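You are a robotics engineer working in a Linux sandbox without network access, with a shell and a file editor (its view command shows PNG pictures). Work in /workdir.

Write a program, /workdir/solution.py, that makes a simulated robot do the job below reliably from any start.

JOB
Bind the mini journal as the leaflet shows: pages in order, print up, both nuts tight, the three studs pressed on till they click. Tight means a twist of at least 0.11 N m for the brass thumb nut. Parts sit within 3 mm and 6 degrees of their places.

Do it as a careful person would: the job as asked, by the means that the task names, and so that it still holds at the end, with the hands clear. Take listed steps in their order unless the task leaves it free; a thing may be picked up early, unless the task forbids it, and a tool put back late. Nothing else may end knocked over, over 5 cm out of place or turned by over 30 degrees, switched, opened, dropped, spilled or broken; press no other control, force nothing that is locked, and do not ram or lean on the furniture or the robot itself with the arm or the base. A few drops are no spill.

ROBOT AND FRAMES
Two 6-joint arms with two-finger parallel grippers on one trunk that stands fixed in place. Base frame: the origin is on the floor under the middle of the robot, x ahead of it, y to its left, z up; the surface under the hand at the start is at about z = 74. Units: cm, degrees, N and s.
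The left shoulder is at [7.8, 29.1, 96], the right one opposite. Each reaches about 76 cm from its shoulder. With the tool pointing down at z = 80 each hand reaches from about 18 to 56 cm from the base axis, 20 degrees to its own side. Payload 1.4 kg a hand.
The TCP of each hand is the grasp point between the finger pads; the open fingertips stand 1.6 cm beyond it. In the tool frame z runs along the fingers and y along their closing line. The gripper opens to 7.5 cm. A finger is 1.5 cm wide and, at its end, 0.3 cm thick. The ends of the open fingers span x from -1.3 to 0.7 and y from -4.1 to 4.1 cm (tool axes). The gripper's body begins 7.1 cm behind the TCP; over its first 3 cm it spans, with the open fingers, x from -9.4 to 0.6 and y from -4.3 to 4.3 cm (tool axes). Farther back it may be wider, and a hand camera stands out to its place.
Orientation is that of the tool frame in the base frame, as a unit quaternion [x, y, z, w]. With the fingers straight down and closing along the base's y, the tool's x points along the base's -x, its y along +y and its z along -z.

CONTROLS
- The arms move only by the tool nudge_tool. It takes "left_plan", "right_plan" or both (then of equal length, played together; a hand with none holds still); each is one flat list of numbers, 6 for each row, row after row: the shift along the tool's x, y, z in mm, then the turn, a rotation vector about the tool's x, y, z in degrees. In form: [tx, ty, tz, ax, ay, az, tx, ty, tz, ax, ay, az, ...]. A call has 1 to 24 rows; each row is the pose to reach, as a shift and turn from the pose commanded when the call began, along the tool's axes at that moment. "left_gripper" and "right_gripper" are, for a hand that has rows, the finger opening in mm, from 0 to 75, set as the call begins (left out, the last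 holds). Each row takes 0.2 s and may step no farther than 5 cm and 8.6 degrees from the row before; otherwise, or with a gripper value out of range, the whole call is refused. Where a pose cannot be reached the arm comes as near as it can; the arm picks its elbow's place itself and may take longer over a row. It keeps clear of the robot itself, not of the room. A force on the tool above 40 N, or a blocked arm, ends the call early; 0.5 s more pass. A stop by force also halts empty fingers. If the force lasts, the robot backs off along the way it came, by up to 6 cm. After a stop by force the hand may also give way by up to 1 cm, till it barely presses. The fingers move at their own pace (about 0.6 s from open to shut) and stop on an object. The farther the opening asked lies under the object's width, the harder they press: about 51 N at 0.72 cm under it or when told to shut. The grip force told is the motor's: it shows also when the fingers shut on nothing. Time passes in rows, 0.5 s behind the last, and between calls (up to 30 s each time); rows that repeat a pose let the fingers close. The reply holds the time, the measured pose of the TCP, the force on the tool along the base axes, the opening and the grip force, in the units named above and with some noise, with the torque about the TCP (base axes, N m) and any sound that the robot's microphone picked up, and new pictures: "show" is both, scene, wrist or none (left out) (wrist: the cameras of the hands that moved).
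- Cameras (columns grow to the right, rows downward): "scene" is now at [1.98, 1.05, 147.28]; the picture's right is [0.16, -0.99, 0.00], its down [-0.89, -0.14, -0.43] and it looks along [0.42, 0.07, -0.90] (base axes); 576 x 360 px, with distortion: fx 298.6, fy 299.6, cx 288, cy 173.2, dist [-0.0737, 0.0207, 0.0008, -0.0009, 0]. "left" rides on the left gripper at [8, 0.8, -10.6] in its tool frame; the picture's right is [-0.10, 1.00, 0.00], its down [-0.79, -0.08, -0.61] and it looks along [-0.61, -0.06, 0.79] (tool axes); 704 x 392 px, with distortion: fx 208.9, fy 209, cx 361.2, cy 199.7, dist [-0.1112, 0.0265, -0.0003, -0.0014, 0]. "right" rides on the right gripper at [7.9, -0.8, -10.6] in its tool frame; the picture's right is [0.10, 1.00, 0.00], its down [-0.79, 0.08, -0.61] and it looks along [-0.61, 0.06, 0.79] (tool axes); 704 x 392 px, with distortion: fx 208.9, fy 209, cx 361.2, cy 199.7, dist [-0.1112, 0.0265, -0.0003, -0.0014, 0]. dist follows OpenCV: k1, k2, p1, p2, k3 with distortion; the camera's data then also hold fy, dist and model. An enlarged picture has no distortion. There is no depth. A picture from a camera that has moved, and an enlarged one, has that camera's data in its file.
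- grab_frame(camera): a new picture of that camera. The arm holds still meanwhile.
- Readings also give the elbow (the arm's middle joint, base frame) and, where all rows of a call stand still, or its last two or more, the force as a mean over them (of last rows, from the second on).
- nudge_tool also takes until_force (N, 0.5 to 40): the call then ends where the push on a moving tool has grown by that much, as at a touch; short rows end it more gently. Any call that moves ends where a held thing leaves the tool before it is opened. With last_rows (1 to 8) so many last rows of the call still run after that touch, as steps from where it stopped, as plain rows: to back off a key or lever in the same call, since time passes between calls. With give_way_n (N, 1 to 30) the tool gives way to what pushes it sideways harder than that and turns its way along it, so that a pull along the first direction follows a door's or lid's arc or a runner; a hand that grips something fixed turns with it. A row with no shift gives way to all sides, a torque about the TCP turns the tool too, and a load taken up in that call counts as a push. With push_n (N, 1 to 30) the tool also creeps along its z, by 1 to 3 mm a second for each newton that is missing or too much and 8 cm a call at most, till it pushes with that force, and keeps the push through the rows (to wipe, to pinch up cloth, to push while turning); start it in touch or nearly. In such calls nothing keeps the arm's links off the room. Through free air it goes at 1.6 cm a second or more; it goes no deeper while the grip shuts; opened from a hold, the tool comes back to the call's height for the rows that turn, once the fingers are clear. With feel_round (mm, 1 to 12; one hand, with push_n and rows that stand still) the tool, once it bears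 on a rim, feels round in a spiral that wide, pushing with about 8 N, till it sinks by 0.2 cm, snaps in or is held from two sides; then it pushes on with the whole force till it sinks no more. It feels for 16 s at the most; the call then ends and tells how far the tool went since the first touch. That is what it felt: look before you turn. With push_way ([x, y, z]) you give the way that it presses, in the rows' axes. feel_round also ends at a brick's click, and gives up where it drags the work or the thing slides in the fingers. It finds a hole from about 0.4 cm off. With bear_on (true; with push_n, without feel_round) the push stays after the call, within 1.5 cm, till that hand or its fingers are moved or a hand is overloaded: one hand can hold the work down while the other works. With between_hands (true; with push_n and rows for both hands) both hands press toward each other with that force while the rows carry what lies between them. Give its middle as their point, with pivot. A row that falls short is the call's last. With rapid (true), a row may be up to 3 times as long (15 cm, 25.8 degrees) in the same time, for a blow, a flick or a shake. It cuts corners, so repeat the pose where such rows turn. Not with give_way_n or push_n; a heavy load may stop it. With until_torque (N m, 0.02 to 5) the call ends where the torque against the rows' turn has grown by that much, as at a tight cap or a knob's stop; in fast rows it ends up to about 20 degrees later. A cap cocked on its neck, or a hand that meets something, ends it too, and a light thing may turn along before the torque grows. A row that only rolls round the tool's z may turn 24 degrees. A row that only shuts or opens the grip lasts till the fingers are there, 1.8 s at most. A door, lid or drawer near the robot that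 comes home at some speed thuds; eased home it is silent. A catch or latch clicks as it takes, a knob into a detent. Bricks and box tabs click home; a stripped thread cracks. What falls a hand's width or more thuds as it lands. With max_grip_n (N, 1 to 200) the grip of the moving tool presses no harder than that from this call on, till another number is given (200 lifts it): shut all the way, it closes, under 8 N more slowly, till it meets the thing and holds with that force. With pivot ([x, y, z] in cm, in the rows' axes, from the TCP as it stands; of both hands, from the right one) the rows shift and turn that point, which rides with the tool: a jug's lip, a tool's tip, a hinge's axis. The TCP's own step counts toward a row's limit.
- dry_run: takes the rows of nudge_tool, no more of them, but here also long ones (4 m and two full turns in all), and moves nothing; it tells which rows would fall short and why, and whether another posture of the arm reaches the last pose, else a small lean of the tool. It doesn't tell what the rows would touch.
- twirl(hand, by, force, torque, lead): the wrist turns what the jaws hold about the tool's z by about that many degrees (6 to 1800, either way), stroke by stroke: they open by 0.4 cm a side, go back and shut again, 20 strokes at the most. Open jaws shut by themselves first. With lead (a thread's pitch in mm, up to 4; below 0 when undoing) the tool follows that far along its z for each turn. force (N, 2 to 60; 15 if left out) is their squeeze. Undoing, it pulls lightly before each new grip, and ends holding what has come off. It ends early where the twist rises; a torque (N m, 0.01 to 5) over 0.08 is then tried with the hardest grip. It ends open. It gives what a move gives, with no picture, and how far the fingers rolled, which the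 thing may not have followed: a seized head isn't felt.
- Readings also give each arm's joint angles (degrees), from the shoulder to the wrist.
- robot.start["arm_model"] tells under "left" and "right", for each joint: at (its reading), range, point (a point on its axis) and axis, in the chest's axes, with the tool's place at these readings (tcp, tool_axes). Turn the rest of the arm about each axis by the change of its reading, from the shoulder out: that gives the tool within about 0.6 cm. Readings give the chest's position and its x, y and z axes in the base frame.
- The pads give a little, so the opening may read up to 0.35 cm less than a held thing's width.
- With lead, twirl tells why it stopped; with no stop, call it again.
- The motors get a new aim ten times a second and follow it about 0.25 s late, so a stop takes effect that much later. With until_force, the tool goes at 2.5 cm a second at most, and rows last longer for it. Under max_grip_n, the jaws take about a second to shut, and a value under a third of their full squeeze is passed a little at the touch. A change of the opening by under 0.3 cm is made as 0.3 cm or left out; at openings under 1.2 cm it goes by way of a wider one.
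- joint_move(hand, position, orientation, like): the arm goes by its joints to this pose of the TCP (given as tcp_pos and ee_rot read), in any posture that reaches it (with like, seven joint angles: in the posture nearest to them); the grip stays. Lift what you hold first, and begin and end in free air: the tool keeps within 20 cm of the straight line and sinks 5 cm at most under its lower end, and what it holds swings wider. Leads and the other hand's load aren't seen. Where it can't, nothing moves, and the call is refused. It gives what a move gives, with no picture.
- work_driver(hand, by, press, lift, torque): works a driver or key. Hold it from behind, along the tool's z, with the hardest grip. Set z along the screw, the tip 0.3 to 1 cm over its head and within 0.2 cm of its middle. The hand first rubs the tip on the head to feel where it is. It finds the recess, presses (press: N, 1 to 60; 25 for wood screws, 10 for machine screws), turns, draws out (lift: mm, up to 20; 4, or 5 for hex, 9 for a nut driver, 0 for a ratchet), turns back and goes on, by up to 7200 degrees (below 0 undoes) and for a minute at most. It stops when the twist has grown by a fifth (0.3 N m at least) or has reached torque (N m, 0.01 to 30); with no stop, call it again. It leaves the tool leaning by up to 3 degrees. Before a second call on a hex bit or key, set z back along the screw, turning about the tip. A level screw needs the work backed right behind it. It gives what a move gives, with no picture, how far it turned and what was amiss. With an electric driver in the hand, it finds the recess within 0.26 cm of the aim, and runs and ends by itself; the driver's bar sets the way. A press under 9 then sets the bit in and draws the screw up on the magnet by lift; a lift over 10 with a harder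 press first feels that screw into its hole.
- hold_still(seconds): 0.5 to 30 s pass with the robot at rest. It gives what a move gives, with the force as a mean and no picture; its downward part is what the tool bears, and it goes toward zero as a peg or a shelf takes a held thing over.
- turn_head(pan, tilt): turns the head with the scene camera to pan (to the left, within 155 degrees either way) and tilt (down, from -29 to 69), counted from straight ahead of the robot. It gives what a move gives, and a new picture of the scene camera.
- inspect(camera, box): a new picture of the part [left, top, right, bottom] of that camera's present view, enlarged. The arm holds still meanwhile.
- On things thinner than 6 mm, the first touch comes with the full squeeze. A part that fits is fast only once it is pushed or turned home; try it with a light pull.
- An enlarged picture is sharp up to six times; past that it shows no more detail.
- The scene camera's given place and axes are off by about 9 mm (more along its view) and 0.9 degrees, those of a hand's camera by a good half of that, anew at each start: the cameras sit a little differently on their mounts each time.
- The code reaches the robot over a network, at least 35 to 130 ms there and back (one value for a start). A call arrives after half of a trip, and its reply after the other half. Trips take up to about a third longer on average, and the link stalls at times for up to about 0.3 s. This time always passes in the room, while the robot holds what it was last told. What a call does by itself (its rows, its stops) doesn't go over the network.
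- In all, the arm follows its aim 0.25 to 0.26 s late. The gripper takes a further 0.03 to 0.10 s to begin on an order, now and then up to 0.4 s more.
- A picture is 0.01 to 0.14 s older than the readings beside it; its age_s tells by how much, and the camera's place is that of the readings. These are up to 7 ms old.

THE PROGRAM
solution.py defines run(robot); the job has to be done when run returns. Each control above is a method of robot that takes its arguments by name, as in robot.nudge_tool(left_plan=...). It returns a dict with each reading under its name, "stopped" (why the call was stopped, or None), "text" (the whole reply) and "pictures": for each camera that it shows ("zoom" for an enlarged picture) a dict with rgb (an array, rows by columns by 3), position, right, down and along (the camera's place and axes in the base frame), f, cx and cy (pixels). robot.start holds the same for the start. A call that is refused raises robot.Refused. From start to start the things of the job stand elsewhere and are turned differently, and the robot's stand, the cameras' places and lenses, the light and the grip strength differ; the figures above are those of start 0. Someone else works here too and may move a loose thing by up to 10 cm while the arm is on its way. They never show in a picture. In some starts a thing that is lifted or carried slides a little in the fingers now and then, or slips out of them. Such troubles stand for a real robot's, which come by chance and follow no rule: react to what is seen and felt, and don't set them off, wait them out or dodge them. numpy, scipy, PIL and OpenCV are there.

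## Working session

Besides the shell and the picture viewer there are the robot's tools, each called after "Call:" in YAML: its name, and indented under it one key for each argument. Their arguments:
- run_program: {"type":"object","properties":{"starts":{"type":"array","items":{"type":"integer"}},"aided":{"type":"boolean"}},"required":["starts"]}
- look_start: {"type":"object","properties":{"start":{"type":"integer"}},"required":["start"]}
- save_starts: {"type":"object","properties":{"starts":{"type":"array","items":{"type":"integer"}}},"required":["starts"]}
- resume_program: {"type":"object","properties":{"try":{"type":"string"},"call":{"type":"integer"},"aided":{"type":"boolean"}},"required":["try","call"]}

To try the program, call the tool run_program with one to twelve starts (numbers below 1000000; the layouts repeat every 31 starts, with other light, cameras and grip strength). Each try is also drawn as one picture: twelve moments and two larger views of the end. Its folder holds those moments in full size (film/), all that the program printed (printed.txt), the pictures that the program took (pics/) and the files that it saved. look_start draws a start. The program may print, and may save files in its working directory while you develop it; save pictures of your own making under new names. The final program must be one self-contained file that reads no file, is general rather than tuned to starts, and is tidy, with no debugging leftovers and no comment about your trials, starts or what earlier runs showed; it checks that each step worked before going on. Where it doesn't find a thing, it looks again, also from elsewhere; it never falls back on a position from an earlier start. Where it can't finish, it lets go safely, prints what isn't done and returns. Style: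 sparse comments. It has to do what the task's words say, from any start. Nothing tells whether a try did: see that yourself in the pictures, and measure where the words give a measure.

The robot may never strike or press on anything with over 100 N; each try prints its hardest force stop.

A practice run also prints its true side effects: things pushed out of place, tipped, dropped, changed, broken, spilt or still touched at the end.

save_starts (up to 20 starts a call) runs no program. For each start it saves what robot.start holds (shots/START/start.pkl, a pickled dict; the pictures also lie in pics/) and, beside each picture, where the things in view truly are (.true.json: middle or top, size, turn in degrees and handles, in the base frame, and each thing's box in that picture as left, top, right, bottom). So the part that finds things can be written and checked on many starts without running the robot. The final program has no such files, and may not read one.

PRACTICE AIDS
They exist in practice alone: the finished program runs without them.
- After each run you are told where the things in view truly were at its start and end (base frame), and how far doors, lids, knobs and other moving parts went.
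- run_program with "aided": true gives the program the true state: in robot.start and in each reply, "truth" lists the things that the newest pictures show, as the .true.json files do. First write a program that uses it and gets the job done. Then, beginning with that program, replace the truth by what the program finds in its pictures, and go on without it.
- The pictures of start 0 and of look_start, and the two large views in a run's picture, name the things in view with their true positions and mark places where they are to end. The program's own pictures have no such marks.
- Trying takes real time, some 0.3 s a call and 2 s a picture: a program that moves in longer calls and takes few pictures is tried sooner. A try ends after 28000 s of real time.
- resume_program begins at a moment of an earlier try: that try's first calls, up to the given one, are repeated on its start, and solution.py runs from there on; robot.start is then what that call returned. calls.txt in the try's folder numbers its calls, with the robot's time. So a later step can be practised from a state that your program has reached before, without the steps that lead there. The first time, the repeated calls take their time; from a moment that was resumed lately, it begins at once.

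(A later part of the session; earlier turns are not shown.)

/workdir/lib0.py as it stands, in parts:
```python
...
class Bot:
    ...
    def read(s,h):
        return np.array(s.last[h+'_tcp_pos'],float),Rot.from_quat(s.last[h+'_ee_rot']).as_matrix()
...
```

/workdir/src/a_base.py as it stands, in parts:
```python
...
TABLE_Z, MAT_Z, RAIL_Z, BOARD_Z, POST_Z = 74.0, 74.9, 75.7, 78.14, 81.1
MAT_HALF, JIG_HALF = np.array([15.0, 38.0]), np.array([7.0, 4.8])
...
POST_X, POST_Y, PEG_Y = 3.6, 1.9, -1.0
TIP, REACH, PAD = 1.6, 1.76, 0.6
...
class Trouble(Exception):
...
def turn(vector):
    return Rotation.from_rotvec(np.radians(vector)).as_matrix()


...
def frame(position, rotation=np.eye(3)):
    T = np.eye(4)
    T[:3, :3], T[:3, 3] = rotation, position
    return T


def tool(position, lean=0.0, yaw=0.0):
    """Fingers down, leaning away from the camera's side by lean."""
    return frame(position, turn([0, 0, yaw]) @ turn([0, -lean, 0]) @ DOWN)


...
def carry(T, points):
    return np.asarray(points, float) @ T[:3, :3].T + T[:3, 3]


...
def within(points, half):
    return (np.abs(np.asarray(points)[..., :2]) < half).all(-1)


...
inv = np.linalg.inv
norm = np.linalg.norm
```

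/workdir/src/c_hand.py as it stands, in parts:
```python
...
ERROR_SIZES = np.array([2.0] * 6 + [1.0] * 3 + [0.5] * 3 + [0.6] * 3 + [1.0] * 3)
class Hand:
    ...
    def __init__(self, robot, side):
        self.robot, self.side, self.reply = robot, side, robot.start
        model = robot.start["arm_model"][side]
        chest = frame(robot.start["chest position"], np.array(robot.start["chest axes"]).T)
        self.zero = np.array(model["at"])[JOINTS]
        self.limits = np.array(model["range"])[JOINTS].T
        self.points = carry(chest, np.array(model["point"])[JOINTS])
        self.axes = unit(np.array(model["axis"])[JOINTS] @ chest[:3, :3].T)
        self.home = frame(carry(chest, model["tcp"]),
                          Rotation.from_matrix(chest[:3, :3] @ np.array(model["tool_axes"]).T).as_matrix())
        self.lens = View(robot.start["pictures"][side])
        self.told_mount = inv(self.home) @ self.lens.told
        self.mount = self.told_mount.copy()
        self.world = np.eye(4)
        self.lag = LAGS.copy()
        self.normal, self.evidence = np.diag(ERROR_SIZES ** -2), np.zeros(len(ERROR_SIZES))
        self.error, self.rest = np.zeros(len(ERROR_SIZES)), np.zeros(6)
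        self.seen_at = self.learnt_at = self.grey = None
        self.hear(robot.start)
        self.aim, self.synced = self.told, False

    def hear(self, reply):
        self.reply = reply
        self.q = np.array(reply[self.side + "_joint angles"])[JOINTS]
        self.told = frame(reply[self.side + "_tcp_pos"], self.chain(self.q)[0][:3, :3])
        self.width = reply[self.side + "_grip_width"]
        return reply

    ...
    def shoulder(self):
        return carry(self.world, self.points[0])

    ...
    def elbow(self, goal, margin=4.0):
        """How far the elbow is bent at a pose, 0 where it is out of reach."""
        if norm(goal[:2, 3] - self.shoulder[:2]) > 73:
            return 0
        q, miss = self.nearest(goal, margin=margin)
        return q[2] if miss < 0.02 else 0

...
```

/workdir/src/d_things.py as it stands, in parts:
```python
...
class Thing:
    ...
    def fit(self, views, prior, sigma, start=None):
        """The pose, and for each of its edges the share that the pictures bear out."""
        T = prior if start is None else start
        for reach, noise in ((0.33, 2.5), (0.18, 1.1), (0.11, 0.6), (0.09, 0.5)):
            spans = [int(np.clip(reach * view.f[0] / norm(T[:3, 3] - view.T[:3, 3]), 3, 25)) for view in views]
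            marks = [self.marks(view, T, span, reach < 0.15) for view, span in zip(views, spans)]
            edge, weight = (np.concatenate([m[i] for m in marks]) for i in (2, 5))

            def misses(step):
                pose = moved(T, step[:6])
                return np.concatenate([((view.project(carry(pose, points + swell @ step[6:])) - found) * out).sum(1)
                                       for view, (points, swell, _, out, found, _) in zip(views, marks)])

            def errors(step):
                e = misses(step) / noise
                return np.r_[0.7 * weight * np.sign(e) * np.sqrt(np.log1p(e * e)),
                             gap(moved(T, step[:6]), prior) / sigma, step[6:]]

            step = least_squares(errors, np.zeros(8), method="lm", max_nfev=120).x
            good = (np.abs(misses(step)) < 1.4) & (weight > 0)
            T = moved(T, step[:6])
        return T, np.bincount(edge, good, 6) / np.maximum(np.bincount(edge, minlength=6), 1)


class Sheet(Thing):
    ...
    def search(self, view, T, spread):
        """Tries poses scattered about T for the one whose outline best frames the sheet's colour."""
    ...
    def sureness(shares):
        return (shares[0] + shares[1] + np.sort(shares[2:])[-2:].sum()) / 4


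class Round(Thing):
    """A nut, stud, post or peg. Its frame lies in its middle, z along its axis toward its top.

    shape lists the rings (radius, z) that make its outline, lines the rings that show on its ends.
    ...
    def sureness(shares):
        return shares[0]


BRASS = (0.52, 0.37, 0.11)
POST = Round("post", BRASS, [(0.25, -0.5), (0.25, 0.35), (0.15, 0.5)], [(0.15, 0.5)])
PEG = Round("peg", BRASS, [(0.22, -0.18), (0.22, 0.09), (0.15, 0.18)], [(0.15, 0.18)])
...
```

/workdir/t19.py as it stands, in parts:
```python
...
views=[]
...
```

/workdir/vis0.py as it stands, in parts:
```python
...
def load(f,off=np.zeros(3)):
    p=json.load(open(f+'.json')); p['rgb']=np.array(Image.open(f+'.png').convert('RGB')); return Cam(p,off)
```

```bash
cd /workdir && cat runs/032_start17/dbg.txt | cut -c1-230 | head -60; python3 - <<'E'
import json
d=json.load(open('shots/17/pics/000_scene.true.json')) if __import__('os').path.exists('shots/17/pics/000_scene.true.json') else None
import glob
print(glob.glob('shots/17/**/*',recursive=True))
print(json.dumps(d)[:2500])
E
```

```text
[579 796] 30 [  -0.07   -0.21 -109.61] ([1.8, -0.7, 2.0], [-0.01, 0.08, -0.01], 1.68, 26.8, []) ([38.9, 10.4, 80.8], -42.0, 0) [([42.5, 8.5, 79.5], -91.0, 0)]
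[590 817] the left hand was stopped: stopped in row 11 (left hand): the torque grew by the amount asked; the commanded pose is now the measured one
[591 817] 30 [  0.29  -0.46 -49.63] ([-0.7, 0.6, 1.1], [0.0, 0.02, -0.02], 1.6, 25.9, ['stopped in row 11 (left hand): the torque grew by the amount asked; the commanded pose is now the measured one']) ([39.0, 10.4, 80.8], -88.0, 
[601 830] 45 8 ([-1.2, 0.4, 3.5], [0.05, -0.04, 0.09], 1.56, 42.2, []) ([39.0, 10.4, 80.8], -93.0, 0) (-91.0, 0) [ 0.09  0.06  0.34 -0.89 -0.11 -0.38] [ 0.03 -1.12 -0.41  0.21  0.01  0.05]
[603 832] 45 16 ([-1.2, -0.3, 1.2], [0.01, -0.01, 0.05], 1.56, 41.9, []) ([39.0, 10.4, 80.8], -100.0, 0) (-91.0, 0) [-0.1   0.31  0.02 -0.49 -0.35 -0.91] [ 0.3  -0.33  0.01  0.17 -0.13  0.05]
[605 833] 45 24 ([-0.1, 0.4, 1.8], [-0.03, -0.08, 0.04], 1.56, 41.4, []) ([39.0, 10.4, 80.8], -107.0, 0) (-91.0, 0) [-0.1   0.01  0.52 -1.07 -0.18 -0.98] [-0.15 -0.7  -0.42 -0.06  0.07  0.03]
[607 835] 45 32 ([0.1, -0.5, 2.0], [0.05, 0.04, 0.14], 1.56, 41.6, []) ([39.0, 10.4, 80.8], -114.0, 0) (-91.0, 0) [ 0.09  0.16  0.23 -0.69 -0.1  -1.2 ] [ 0.   -0.71 -0.57 -0.08 -0.01  0.15]
[609 837] 45 40 ([-0.8, -1.0, 2.3], [-0.08, -0.02, 0.16], 1.56, 41.6, []) ([39.0, 10.4, 80.8], -122.0, 0) (-91.0, 0) [-0.03 -0.13  0.65 -1.24 -0.26 -1.67] [ 0.33 -0.88 -0.58 -0.09 -0.23  0.23]
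[611 838] 45 48 ([-0.3, 0.1, 2.4], [-0.08, 0.01, 0.21], 1.56, 41.7, []) ([39.0, 10.4, 80.8], -129.0, 0) (-91.0, 0) [ 0.03  0.14  0.26 -0.78 -0.32 -1.81] [-0.18 -0.86 -0.52 -0.04 -0.03  0.23]
[613 840] 45 56 ([0.9, -0.4, 2.5], [-0.04, -0.03, 0.19], 1.56, 41.3, []) ([39.0, 10.4, 80.8], -137.0, 0) (-91.0, 0) [-0.01 -0.03  0.55 -1.01 -0.36 -1.82] [-0.24 -1.08 -1.03 -0.36  0.06  0.19]
[615 842] 45 64 ([-0.8, 0.6, 0.4], [-0.06, -0.01, 0.3], 1.58, 42.6, []) ([39.0, 10.4, 80.8], -144.0, 0) (-91.0, 0) [ 0.13 -0.03  0.52 -0.82 -0.25 -2.43] [-0.33 -0.06  0.23  0.19  0.06  0.3 ]
[619 849] CHECKPOINT 619
[625 855] 200 8 ([-0.6, 0.3, 0.3], [-0.02, -0.02, 0.17], 1.62, 54.6, []) ([39.0, 10.4, 80.8], -144.0, 0) (-91.0, 0) [ 0.12  0.35  0.16 -0.91 -0.19 -1.36] [-0.14 -0.05  0.14  0.13  0.01  0.15]
[627 857] 200 16 ([0.9, -1.3, 2.3], [0.05, 0.06, 0.1], 1.56, 53.7, []) ([39.0, 10.4, 80.8], -144.0, 0) (-91.0, 0) [ 0.04  0.13  0.69 -1.24 -0.4  -1.08] [ 0.13 -0.95 -1.02 -0.33 -0.08  0.15]
[629 858] 200 24 ([-0.7, -0.5, 2.3], [0.0, 0.01, 0.26], 1.56, 54.2, []) ([39.0, 10.4, 80.8], -150.0, 0) (-91.0, 0) [ 0.14  0.36  0.25 -0.77 -0.51 -2.05] [ 0.05 -0.79 -0.44  0.02 -0.08  0.27]
[631 860] 200 32 ([0.2, 0.2, -0.5], [0.02, -0.06, 0.32], 1.56, 54.1, []) ([39.0, 10.4, 80.8], -157.0, 0) (-91.0, 0) [ 0.14  0.14  0.62 -1.12 -0.58 -2.26] [-0.43  0.13  0.06 -0.04  0.18  0.29]
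[633 862] 200 40 ([-0.8, -0.7, 3.0], [-0.01, -0.03, 0.37], 1.56, 53.8, []) ([39.0, 10.4, 80.8], -165.0, 0) (-91.0, 0) [ 0.12  0.17  0.6  -1.12 -0.6  -2.63] [ 0.02 -1.08 -0.66 -0.04 -0.07  0.4 ]
[635 864] 200 48 ([0.5, -1.0, 1.6], [-0.04, 0.08, 0.38], 1.56, 54.0, []) ([39.0, 10.4, 80.8], -172.0, 0) (-91.0, 0) [-0.    0.16  0.67 -1.12 -0.81 -2.85] [-0.16 -0.66 -0.7  -0.23 -0.06  0.42]
[637 865] 200 56 ([-0.1, -0.8, 1.4], [-0.01, 0.01, 0.49], 1.56, 54.0, []) ([39.0, 10.4, 80.8], -179.0, 0) (-91.0, 0) [ 0.06  0.1   0.84 -1.12 -0.71 -3.27] [-0.21 -0.55 -0.47 -0.12  0.01  0.51]
[639 867] 200 64 ([0.0, -1.2, 1.7], [-0.03, 0.08, 0.51], 1.56, 53.7, []) ([39.0, 10.4, 80.8], 173.0, 0) (-91.0, 0) [ 0.12  0.01  0.8  -1.   -0.73 -3.48] [-0.12 -0.65 -0.61 -0.15 -0.08  0.55]
[650 881] 200 8 ([-1.6, -0.2, 3.5], [0.05, -0.07, 0.06], 1.6, 53.8, []) ([39.0, 10.4, 80.8], 173.0, 0) (-91.0, 0) [-0.01  0.49  0.69 -1.57  0.01 -0.79] [ 0.34 -1.15 -0.43  0.19 -0.1   0.04]
[652 883] 200 16 ([-2.0, -0.1, 3.1], [-0.05, -0.06, 0.23], 1.56, 54.0, []) ([39.0, 10.4, 80.8], 173.0, 0) (-91.0, 0) [-0.    0.47  0.63 -1.73 -0.31 -2.22] [ 0.22 -0.99 -0.23  0.25 -0.17  0.22]
[654 885] 200 24 ([-0.1, -1.3, 4.5], [0.07, -0.01, 0.47], 1.58, 54.4, []) ([39.0, 10.4, 80.8], 168.0, 0) (-91.0, 0) [-0.01  0.5   0.69 -1.97 -0.22 -3.3 ] [-0.03 -1.68 -1.3  -0.24 -0.04  0.5 ]
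[656 886] 200 32 ([-2.4, 0.1, 3.6], [-0.04, -0.04, 0.51], 1.58, 53.7, []) ([39.0, 10.4, 80.8], 161.0, 0) (-91.0, 0) [ 0.08  0.58  0.56 -1.75 -0.31 -3.51] [-0.05 -1.09 -0.18  0.35 -0.1   0.5 ]
[658 888] 200 40 ([-1.1, 0.0, 2.0], [-0.02, -0.05, 0.54], 1.6, 54.1, []) ([39.0, 10.4, 80.8], 154.0, 0) (-91.0, 0) [ 0.06  0.61  0.53 -1.67 -0.34 -3.59] [-0.31 -0.66 -0.21  0.11  0.05  0.53]
[660 890] 200 48 ([-0.2, -0.4, 4.1], [-0.06, 0.0, 0.6], 1.6, 53.6, []) ([39.0, 10.4, 80.8], 148.0, 0) (-91.0, 0) [ 0.03  0.61  0.5  -1.59 -0.48 -4.22] [-0.43 -1.52 -1.07 -0.17  0.04  0.62]
[662 892] 200 56 ([0.1, -1.9, 4.3], [-0.02, 0.02, 0.49], 1.64, 54.0, []) ([39.0, 10.4, 80.8], 147.0, 0) (-91.0, 0) [ 0.18  0.46  0.66 -1.5  -0.19 -3.55] [ 0.1  -1.69 -1.46 -0.39 -0.16  0.56]
[664 893] 200 64 ([-0.9, -0.3, 3.1], [-0.05, 0.03, 0.36], 1.68, 53.6, []) ([39.0, 10.4, 80.8], 147.0, 0) (-91.0, 0) [ 0.14  0.38  0.81 -1.19 -0.24 -2.85] [-0.08 -1.05 -0.55  0.05 -0.08  0.4 ]
['shots/17/start.pkl', 'shots/17/pics', 'shots/17/pics/000_scene.png', 'shots/17/pics/000_left.json', 'shots/17/pics/000_left.png', 'shots/17/pics/000_scene.json', 'shots/17/pics/000_scene.true.json', 'shots/17/pics/000_right.true.json', 'shots/17/pics/000_right.png', 'shots/17/pics/000_left.true.json', 'shots/17/pics/000_right.json']
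{"time_s": 0.0, "things": [{"name": "red page", "centre": [35.0, 31.5, 75.8], "size": [5.6, 11.0, 0.2], "yaw": -90.0, "tilt": 0, "foot_top_z": [75.7, 75.9], "box": [207, 206, 240, 244]}, {"name": "yellow page", "centre": [50.0, -5.4, 75.8], "size": [5.4, 10.4, 0.2], "yaw": -90.0, "tilt": 0, "foot_top_z": [75.7, 75.9], "box": [347, 196, 369, 230]}, {"name": "blue page", "centre": [50.0, 40.5, 75.8], "size": [5.6, 11.0, 0.2], "yaw": -90.0, "tilt": 0, "foot_top_z": [75.7, 75.9], "box": [204, 163, 227, 192]}, {"name": "brown page", "centre": [35.0, -14.5, 75.8], "size": [5.5, 10.6, 0.3], "yaw": -90.0, "tilt": 0, "foot_top_z": [75.7, 76.0], "box": [371, 246, 396, 291]}, {"name": "pink page", "centre": [50.0, 22.5, 75.8], "size": [5.6, 11.0, 0.2], "yaw": -90.0, "tilt": 0, "foot_top_z": [75.7, 75.9], "box": [256, 181, 275, 205]}, {"name": "green page", "centre": [35.0, 40.6, 75.8], "size": [5.4, 10.2, 0.2], "yaw": -90.0, "tilt": 0, "foot_top_z": [75.7, 75.9], "box": [180, 200, 212, 233]}, {"name": "orange page", "centre": [35.0, -5.5, 75.8], "size": [5.6, 10.8, 0.2], "yaw": -90.0, "tilt": 0, "foot_top_z": [75.7, 75.9], "box": [336, 238, 363, 282]}, {"name": "purple page", "centre": [50.0, 31.6, 75.8], "size": [5.4, 10.4, 0.2], "yaw": -90.0, "tilt": 0, "foot_top_z": [75.7, 75.9], "box": [235, 194, 247, 199]}, {"name": "teal page", "centre": [35.0, 22.5, 75.8], "size": [5.6, 11.0, 0.2], "yaw": -90.0, "tilt": 0, "foot_top_z": [75.7, 75.9], "box": [236, 213, 268, 253]}, {"name": "rose-printed cover", "centre": [50.0, -14.5, 76.0], "size": [5.8, 11.2, 0.6], "yaw": -90.0, "tilt": 0, "foot_top_z": [75.7, 76.3], "box": [377, 202, 400, 240]}, {"name": "dark spine strip", "centre": [50.0, -23.0, 75.8], "size": [1.8, 11.2, 0.2], "yaw": -90.0, "tilt": 0, "foot_top_z": [75.7, 75.9], "box":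 [414, 210, 421, 245]}, {"name": "red cover stud", "centre": [30.1, 14.9, 75.3], "size": [1.9, 1.9, 0.9], "yaw": 119.0, "tilt": 0, "foot_top_z": [74.9, 75.8], "box": [269, 253, 276, 260]}, {"name": "green cover stud", "centre": [32.9, 3.7, 75.3], "size": [1.7, 1.7, 0.9], "yaw": -95.0, "tilt": 0, "foot_top_z": [74.9, 75.8], "box": [312, 254, 318, 261]}, {"name": "brass thumb nut", "centre": [58.7, 1.0, 74.8], "size": [1.8, 1.8, 1.4], "yaw": -92.0, "tilt": 90, "foot_top_z": [73.7, 76.0], "box": [339, 183, 345, 189]}, {"name": "brass thumb nut", "centre": [54.7, 7.5, 75.6], "size": [1.8, 1.8, 1.4], "yaw": -84.0, "tilt": 0, "foot_top_z": [74.9, 76.3], "box": [317, 187, 323, 193]}, {"name": "jour
```

```bash
cd /workdir && python3 - <<'E'
import pickle,numpy as np
L=pickle.load(open('layouts.pkl','rb'))
print(type(L), list(L.keys())[:3] if hasattr(L,'keys') else L[0])
k=list(L.keys())[0] if hasattr(L,'keys') else 0
print(L[k])
E
python3 - <<'E'
import pickle,numpy as np,glob
for n in range(0,36):
    s=pickle.load(open(f'/workdir/shots/{n}/start.pkl','rb'))
    print(n, s['left_tcp_pos'], s['right_tcp_pos'], end=' | ') if n%4 else print()
E
```

```text
<class 'dict'> [3, 8, 23]
[{'name': 'red page', 'centre': [30.0, 16.5, 75.8], 'size': [5.6, 11.0, 0.2], 'yaw': -90.0, 'tilt': 0, 'foot_top_z': [75.7, 75.9], 'box': [229, 172, 252, 208]}, {'name': 'yellow page', 'centre': [45.0, -20.4, 75.8], 'size': [5.4, 10.4, 0.2], 'yaw': -90.0, 'tilt': 0, 'foot_top_z': [75.7, 75.9], 'box': [352, 137, 371, 166]}, {'name': 'blue page', 'centre': [45.0, 25.5, 75.8], 'size': [5.6, 11.0, 0.2], 'yaw': -90.0, 'tilt': 0, 'foot_top_z': [75.7, 75.9], 'box': [208, 131, 231, 161]}, {'name': 'brown page', 'centre': [30.0, -29.4, 75.8], 'size': [5.5, 10.6, 0.3], 'yaw': -90.0, 'tilt': 0, 'foot_top_z': [75.7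, 76.0], 'box': [384, 179, 408, 214]}, {'name': 'pink page', 'centre': [45.0, 7.5, 75.8], 'size': [5.6, 11.0, 0.2], 'yaw': -90.0, 'tilt': 0, 'foot_top_z': [75.7, 75.9], 'box': [265, 133, 280, 163]}, {'name': 'green page', 'centre': [30.0, 25.6, 75.8], 'size': [5.4, 10.2, 0.2], 'yaw': -90.0, 'tilt': 0, 'foot_top_z': [75.7, 75.9], 'box': [199, 172, 223, 205]}, {'name': 'orange page', 'centre': [30.0, -20.5, 75.8], 'size': [5.6, 10.8, 0.2], 'yaw': -90.0, 'tilt': 0, 'foot_top_z': [75.7, 75.9], 'box': [355, 178, 377, 213]}, {'name': 'purple page', 'centre': [45.0, 16.6, 75.8], 'size': [5.4, 10.4, 0.2], 'yaw': -90.0, 'tilt': 0, 'foot_top_z': [75.7, 75.9], 'box': [236, 133, 257, 161]}, {'name': 'teal page', 'centre': [30.0, 7.5, 75.8], 'size': [5.6, 11.0, 0.2], 'yaw': -90.0, 'tilt': 0, 'foot_top_z': [75.7, 75.9], 'box': [260, 174, 282, 209]}, {'name': 'rose-printed cover', 'centre': [45.0, -29.5, 76.0], 'size': [5.8, 11.2, 0.6], 'yaw': -90.0, 'tilt': 0, 'foot_top_z': [75.7, 76.3], 'box': [379, 137, 401, 168]}, {'name': 'dark spine strip', 'centre': [45.0, -38.0, 75.8], 'size': [1.8, 11.2, 0.2], 'yaw': -90.0, 'tilt': 0, 'foot_top_z': [75.7, 75.9], 'box': [410, 139, 421, 169]}, {'name': 'red cover stud', 'centre': [20.8, -14.5, 74.4], 'size': [1.9, 1.9, 0.9], 'yaw': -171.0, 'tilt': 0, 'foot_top_z': [74.0, 74.9], 'box': [342, 222, 349, 229]}, {'name': 'blue cover stud', 'centre': [41.1, -41.1, 75.3], 'size': [1.5, 1.5, 0.9], 'yaw': 18.0, 'tilt': 0, 'foot_top_z': [74.9, 75.8], 'box': [424, 163, 429, 168]}, {'name': 'brass thumb nut', 'centre': [24.9, 0.5, 75.6], 'size': [1.8, 1.8, 1.4], 'yaw': -95.0, 'tilt': 0, 'foot_top_z': [74.9, 76.3], 'box': [291, 205, 297, 212]}, {'name': 'brass thumb nut', 'centre': [54.9, -30.2, 74.7], 'size': [1.8, 1.8, 1.4], 'yaw': 90.0, 'tilt': 0, 'foot_top_z':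 [74.0, 75.4], 'box': [384, 125, 390, 132]}, {'name': 'journal back board', 'centre': [37.5, -6.5, 79.5], 'size': [5.8, 11.2, 3.2], 'yaw': -90.0, 'tilt': 0, 'foot_top_z': [77.9, 81.1], 'box': [309, 150, 329, 184]}, {'name': 'green cover stud', 'centre': [54.3, -18.9, 74.4], 'size': [1.7, 1.7, 0.9], 'yaw': 7.0, 'tilt': 0, 'foot_top_z': [74.0, 74.9], 'box': [333, 117, 339, 123]}]

1 [30.14, 14.43, 99.25] [31.59, -11.1, 99.22] | 2 [28.98, 16.5, 99.26] [26.61, -6.83, 99.23] | 3 [27.39, -0.4, 99.4] [29.79, -29.73, 99.2] | 
5 [31.05, 11.88, 99.27] [29.72, -14.62, 102.01] | 6 [27.1, 4.19, 99.32] [28.74, -16.93, 99.18] | 7 [31.8, 23.52, 101.74] [28.77, -42.5, 98.92] | 
9 [31.27, 12.42, 99.22] [28.96, -16.65, 99.21] | 10 [29.15, 16.14, 99.23] [26.51, -45.53, 98.77] | 11 [29.46, 15.75, 99.17] [31.16, -12.24, 99.21] | 
13 [27.37, 2.57, 99.35] [34.5, -24.76, 99.23] | 14 [29.4, 15.89, 102.58] [26.34, -7.34, 99.21] | 15 [31.01, 12.0, 99.27] [26.27, -7.4, 102.34] | 
17 [28.5, 17.85, 99.18] [27.14, -45.0, 101.26] | 18 [26.09, 8.41, 99.23] [25.88, -8.69, 99.33] | 19 [30.54, 38.04, 99.07] [28.77, -26.91, 99.2] | 
21 [32.04, 23.44, 99.18] [25.12, -9.79, 101.61] | 22 [29.69, 15.12, 99.26] [25.78, -8.75, 99.24] | 23 [26.85, 5.81, 102.12] [33.89, -27.99, 99.22] | 
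25 [26.15, 46.84, 98.95] [30.67, -12.87, 99.21] | 26 [30.63, 25.22, 102.88] [26.46, -6.26, 99.23] | 27 [26.19, 8.24, 99.22] [33.26, -21.27, 99.21] | 
29 [31.35, 11.15, 99.3] [31.15, -11.75, 99.22] | 30 [30.13, 39.57, 99.1] [29.99, -25.48, 99.2] | 31 [30.52, 13.27, 99.27] [26.4, -7.33, 99.18] | 
33 [30.66, 13.73, 99.22] [31.1, -12.07, 99.28] | 34 [27.31, 2.36, 99.37] [31.66, -34.8, 99.19] | 35 [26.86, 0.63, 99.41] [31.04, -24.36, 99.21] | 
```

```bash
cd /workdir && python3 - <<'E'
import re
def sub(f,a,b):
    s=open(f).read(); assert s.count(a)==1,(f,a,s.count(a)); open(f,'w').write(s.replace(a,b))
sub('src/c_hand.py','''        self.robot, self.side, self.reply = robot, side, robot.start
''','''        self.robot, self.side, self.sign = robot, side, 1 if side == "left" else -1
''')
sub('src/c_hand.py','''        self.normal, self.evidence = np.diag(ERROR_SIZES ** -2), np.zeros(len(ERROR_SIZES))
        self.error, self.rest = np.zeros(len(ERROR_SIZES)), np.zeros(6)
        self.seen_at = self.learnt_at = self.grey = None
        self.hear(robot.start)
        self.aim, self.synced = self.told, False
''','''        self.forget()
        self.hear(robot.start)
        self.aim, self.synced = self.told, False

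    def forget(self):
        self.normal, self.evidence = np.diag(ERROR_SIZES ** -2), np.zeros(len(ERROR_SIZES))
        self.error, self.rest = np.zeros(len(ERROR_SIZES)), np.zeros(6)
        self.seen_at = self.learnt_at = self.grey = None
''')
sub('src/c_hand.py','''        if norm(goal[:2, 3] - self.shoulder[:2]) > 73:
''','''        if norm(goal[:2, 3] - self.shoulder[:2]) > 73 or self.sign * (self.shoulder[1] - goal[1, 3]) > 47:
''')
sub('src/d_things.py','''        return T, np.bincount(edge, good, 6) / np.maximum(np.bincount(edge, minlength=6), 1)

''','''        return T, self.sureness(np.bincount(edge, good, 6) / np.maximum(np.bincount(edge, minlength=6), 1))

    def find(self, views, prior, sigma, spread):
        """As fit, but it searches about prior if the thing isn't there."""
        T, sureness = self.fit(views, prior, sigma)
        if sureness < 0.7:
            T, sureness = max((T, sureness), self.fit(views, prior, spread, self.search(views[0], prior, spread)),
                              key=lambda fit: fit[1])
        if sureness < 0.45:
            raise Trouble(f"the {self.name} isn't where it was expected")
        return T

''')
sub('src/d_things.py','''        """The pose, and for each of its edges the share that the pictures bear out."""''','''        """The pose, and the share of its edges that the pictures bear out."""''')
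sub('src/d_things.py','''        return (shares[0] + shares[1] + np.sort(shares[2:])[-2:].sum()) / 4
''','''        return (shares[0] + shares[1] + np.sort(shares[2:])[-2:].sum()) / 4

    def top_at(self, points):
        local = carry(inv(self.T), points)
        return within(local, self.shell[-1, :2] + 0.05) * (points[:, 2] - local[:, 2])
''')
sub('src/d_things.py','''        return shares[0]
''','''        return shares[0]

    def top_at(self, points):
        return (norm(points[:, :2] - self.T[:2, 3], axis=1) < self.radius + 0.2) * carry(self.T, self.shell)[:, 2].max()
''')
E
cat > src/g_room.py <<'E'


def ground(points, margin=0.12, jig=BOARD_Z):
    """The height of the fixed things under points: table, mat, rails, jig and the leaflet behind them."""
    points = np.asarray(points)
    x, y = points[..., 0], points[..., 1]
    rail = (np.abs(np.abs(np.abs(x) - 7.5) - 2.7) < 0.3 + margin) & (np.abs(y) > 9.9 - margin)
    rail &= (y < 36 + margin) & (y > np.where(x < 0, -26.9, -34.4) - margin)
    kinds = [(x > 25 + (points[..., 2] - TABLE_Z) / 5) & (np.abs(y) < 25),
             np.hypot(np.abs(x) - POST_X, y - POST_Y) < 0.25 + margin, within(points, np.array([6.3, 3.5]) + margin),
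             within(points, JIG_HALF + margin), rail, within(points, MAT_HALF + margin)]
    return np.select(kinds, [105, max(jig, POST_Z), jig, 75.9, RAIL_Z, MAT_Z], TABLE_Z)


def finger_points(opening):
    rise, across, side, out = np.array(list(itertools.product((0, 0.3, 0.7, 1.3, 2.5), np.linspace(0, 1, 5), (-1, 1), (0, 1)))).T
    return np.c_[PAD - across * (2 * PAD + rise), side * (opening / 2 + out * (0.35 + 0.22 * rise)), REACH - rise]


def body_points(hand):
    body = list(itertools.product((-9.4, -6, -3, 0.6), np.linspace(-4.5, 4.5, 7), (-7.1, -10.1)))
    return np.vstack([body, hand.mount[:3, 3] + list(itertools.product((-1.2, 1.2), repeat=3))])


def headroom(points, others, **options):
    """How far the lowest of the points stays above the fixed things and the others."""
    return (points[:, 2] - np.max([ground(points, **options)] + [thing.top_at(points) for thing in others], 0)).min()


def crossing_lift(points, floor):
    """How far points have to be raised to pass over floor, and higher over the jig."""
    away = norm(np.maximum(np.abs(points[:, :2]) - [8.5, 6.0], 0), axis=1)
    return max((np.maximum(floor, POST_Z + 2.2 - away) - points[:, 2]).max(), 0)


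def pinch(lean, yaw, low, shift=0.0):
    """The tool's pose about a point: the fingers' ends shift beyond it, their lowest corner low above it."""
    R = tool([0, 0, 0], lean, yaw)
    place = turn([0, 0, yaw]) @ [shift, 0, low + PAD * abs(np.sin(np.radians(lean)))]
    return frame(place - carry(R, [0, 0, REACH]), R[:3, :3])


def lowest(T):
    return carry(T, [[PAD, 0, REACH], [-PAD, 0, REACH]])[:, 2].min()


def on_pads(points):
    """The share of points, in the tool's frame, that lie well within the finger pads."""
    x, rise = points[:, 0], REACH - points[:, 2]
    return np.clip(np.min([PAD - x, rise, (x + PAD + rise) * 0.7], axis=0) / 0.2, 0, 1).mean()
E
cat t19.py | head -60; cat t20.py | head -50
```

```text
exec(open('tl.py').read())
d=rundir(15); print(d)
v=View(loadpic(d+'/pics/003_scene')); W=find_mat(v); print(W[:2,3])
views=[]
for n in (4,5,6):
    z=View(loadpic(d+f'/pics/{n:03d}_zoom')); z.T=inv(W)@z.told; locate(z,1.0,2.0); views.append(z); print(z.support,gap(z.T,inv(W)@z.told))
ims=[]
for lev in (74.9,75.7):
    xs,ys,sp=lattice([-20,-44],[22,44],1/16)
    im=np.zeros(sp.shape[:2]+(3,),np.float32)
    for z,(a,b) in zip(views,((13,99),(-14,13),(-99,-14))):
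        m=(ys>=a)&(ys<b); im[:,m]=z.plan(lev,xs,ys[m])
    for y in range(-40,41,5): im[:12 if y%10 else 24,(y+44)*16]=(255,0,0)
    ims.append(im)
show(ims[1:],1)
g=ims[0].mean(2)
for x in (-12.5,0,12.5):
    r=np.abs(np.diff(cv2.blur(g,(3,9))[int((x+20)*16)])); print('mat y edges',ys[:130][r[:130].argmax()],ys[-130:][r[-129:].argmax()])
w=ims[1][...,0]-ims[1][...,2]
for x in (-10.2,-4.8,4.8,10.2):
    r=w[int((x+20)*16)]>35; on=ys[r&(np.abs(ys)<38)]; print('rail',x,on.min(),on.max())
for s in binding_order():
    T=spot_sheet(s,views); print(s.name,T[:2,3],round(angles(T[:3,:3])[2]),round(s.score,2),end='; ')
class Rb: pass
r=Rb(); r.start=pickle.load(open('shots/17/start.pkl','rb')); L=Hand(r,'left')
for lean in (30,35,40,45,50):
    G=tool([0,0,0],lean); c=carry(G,[0.6,0,1.76]); e=carry(G,[0,0,1.76])
    print(lean,max(d for d in np.arange(50,75,0.5) if L.solve(frame([6+d-e[0],30,74.4-c[2]],G[:3,:3]),margin=2,bend=10) is not None))
exec(open('tl.py').read())
exec(open('e5.py').read())
class Rb: pass
r=Rb(); r.start=pickle.load(open('shots/17/start.pkl','rb')); H=[Hand(r,'left'),Hand(r,'right')]
for o in ((37.5,8.5),(37.5,-6.5),(42.5,13.5),(47.5,-1.5),(47.5,13.5),(52.5,8.5),(47.5,3.5),(47.5,-6.5)):
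    out=[]
    for h in H: h.world=frame([-o[0],-o[1],0])
    for sheet in binding_order():
        sheet.T = frame([*SLOT[sheet.name.split()[0]], RAIL_Z + sheet.thickness]); seat=sheet.seat(81.3)
        opts=[]
        for lean, off, h in itertools.product(range(0, 50, 5), (0, -1.5), H):
            G=sheet_grip(sheet, lean, off, 0.3)
            q=h.solve(seat@G,margin=4,bend=25)
            if q is not None and h.solve(sheet.T@G,margin=3,bend=20) is not None: opts.append((lean / 10 - 0.5 * off + max(0, 60 - q[2]) / 10,lean,off,h.side[0],q[2]))
        c=min(opts) if opts else None
        out.append(sheet.name[:3]+(' none' if c is None else ' %s%d%s/%d'%(c[3],c[1],'*' if c[2] else '',c[4])))
    print(o,' | '.join(out))
```

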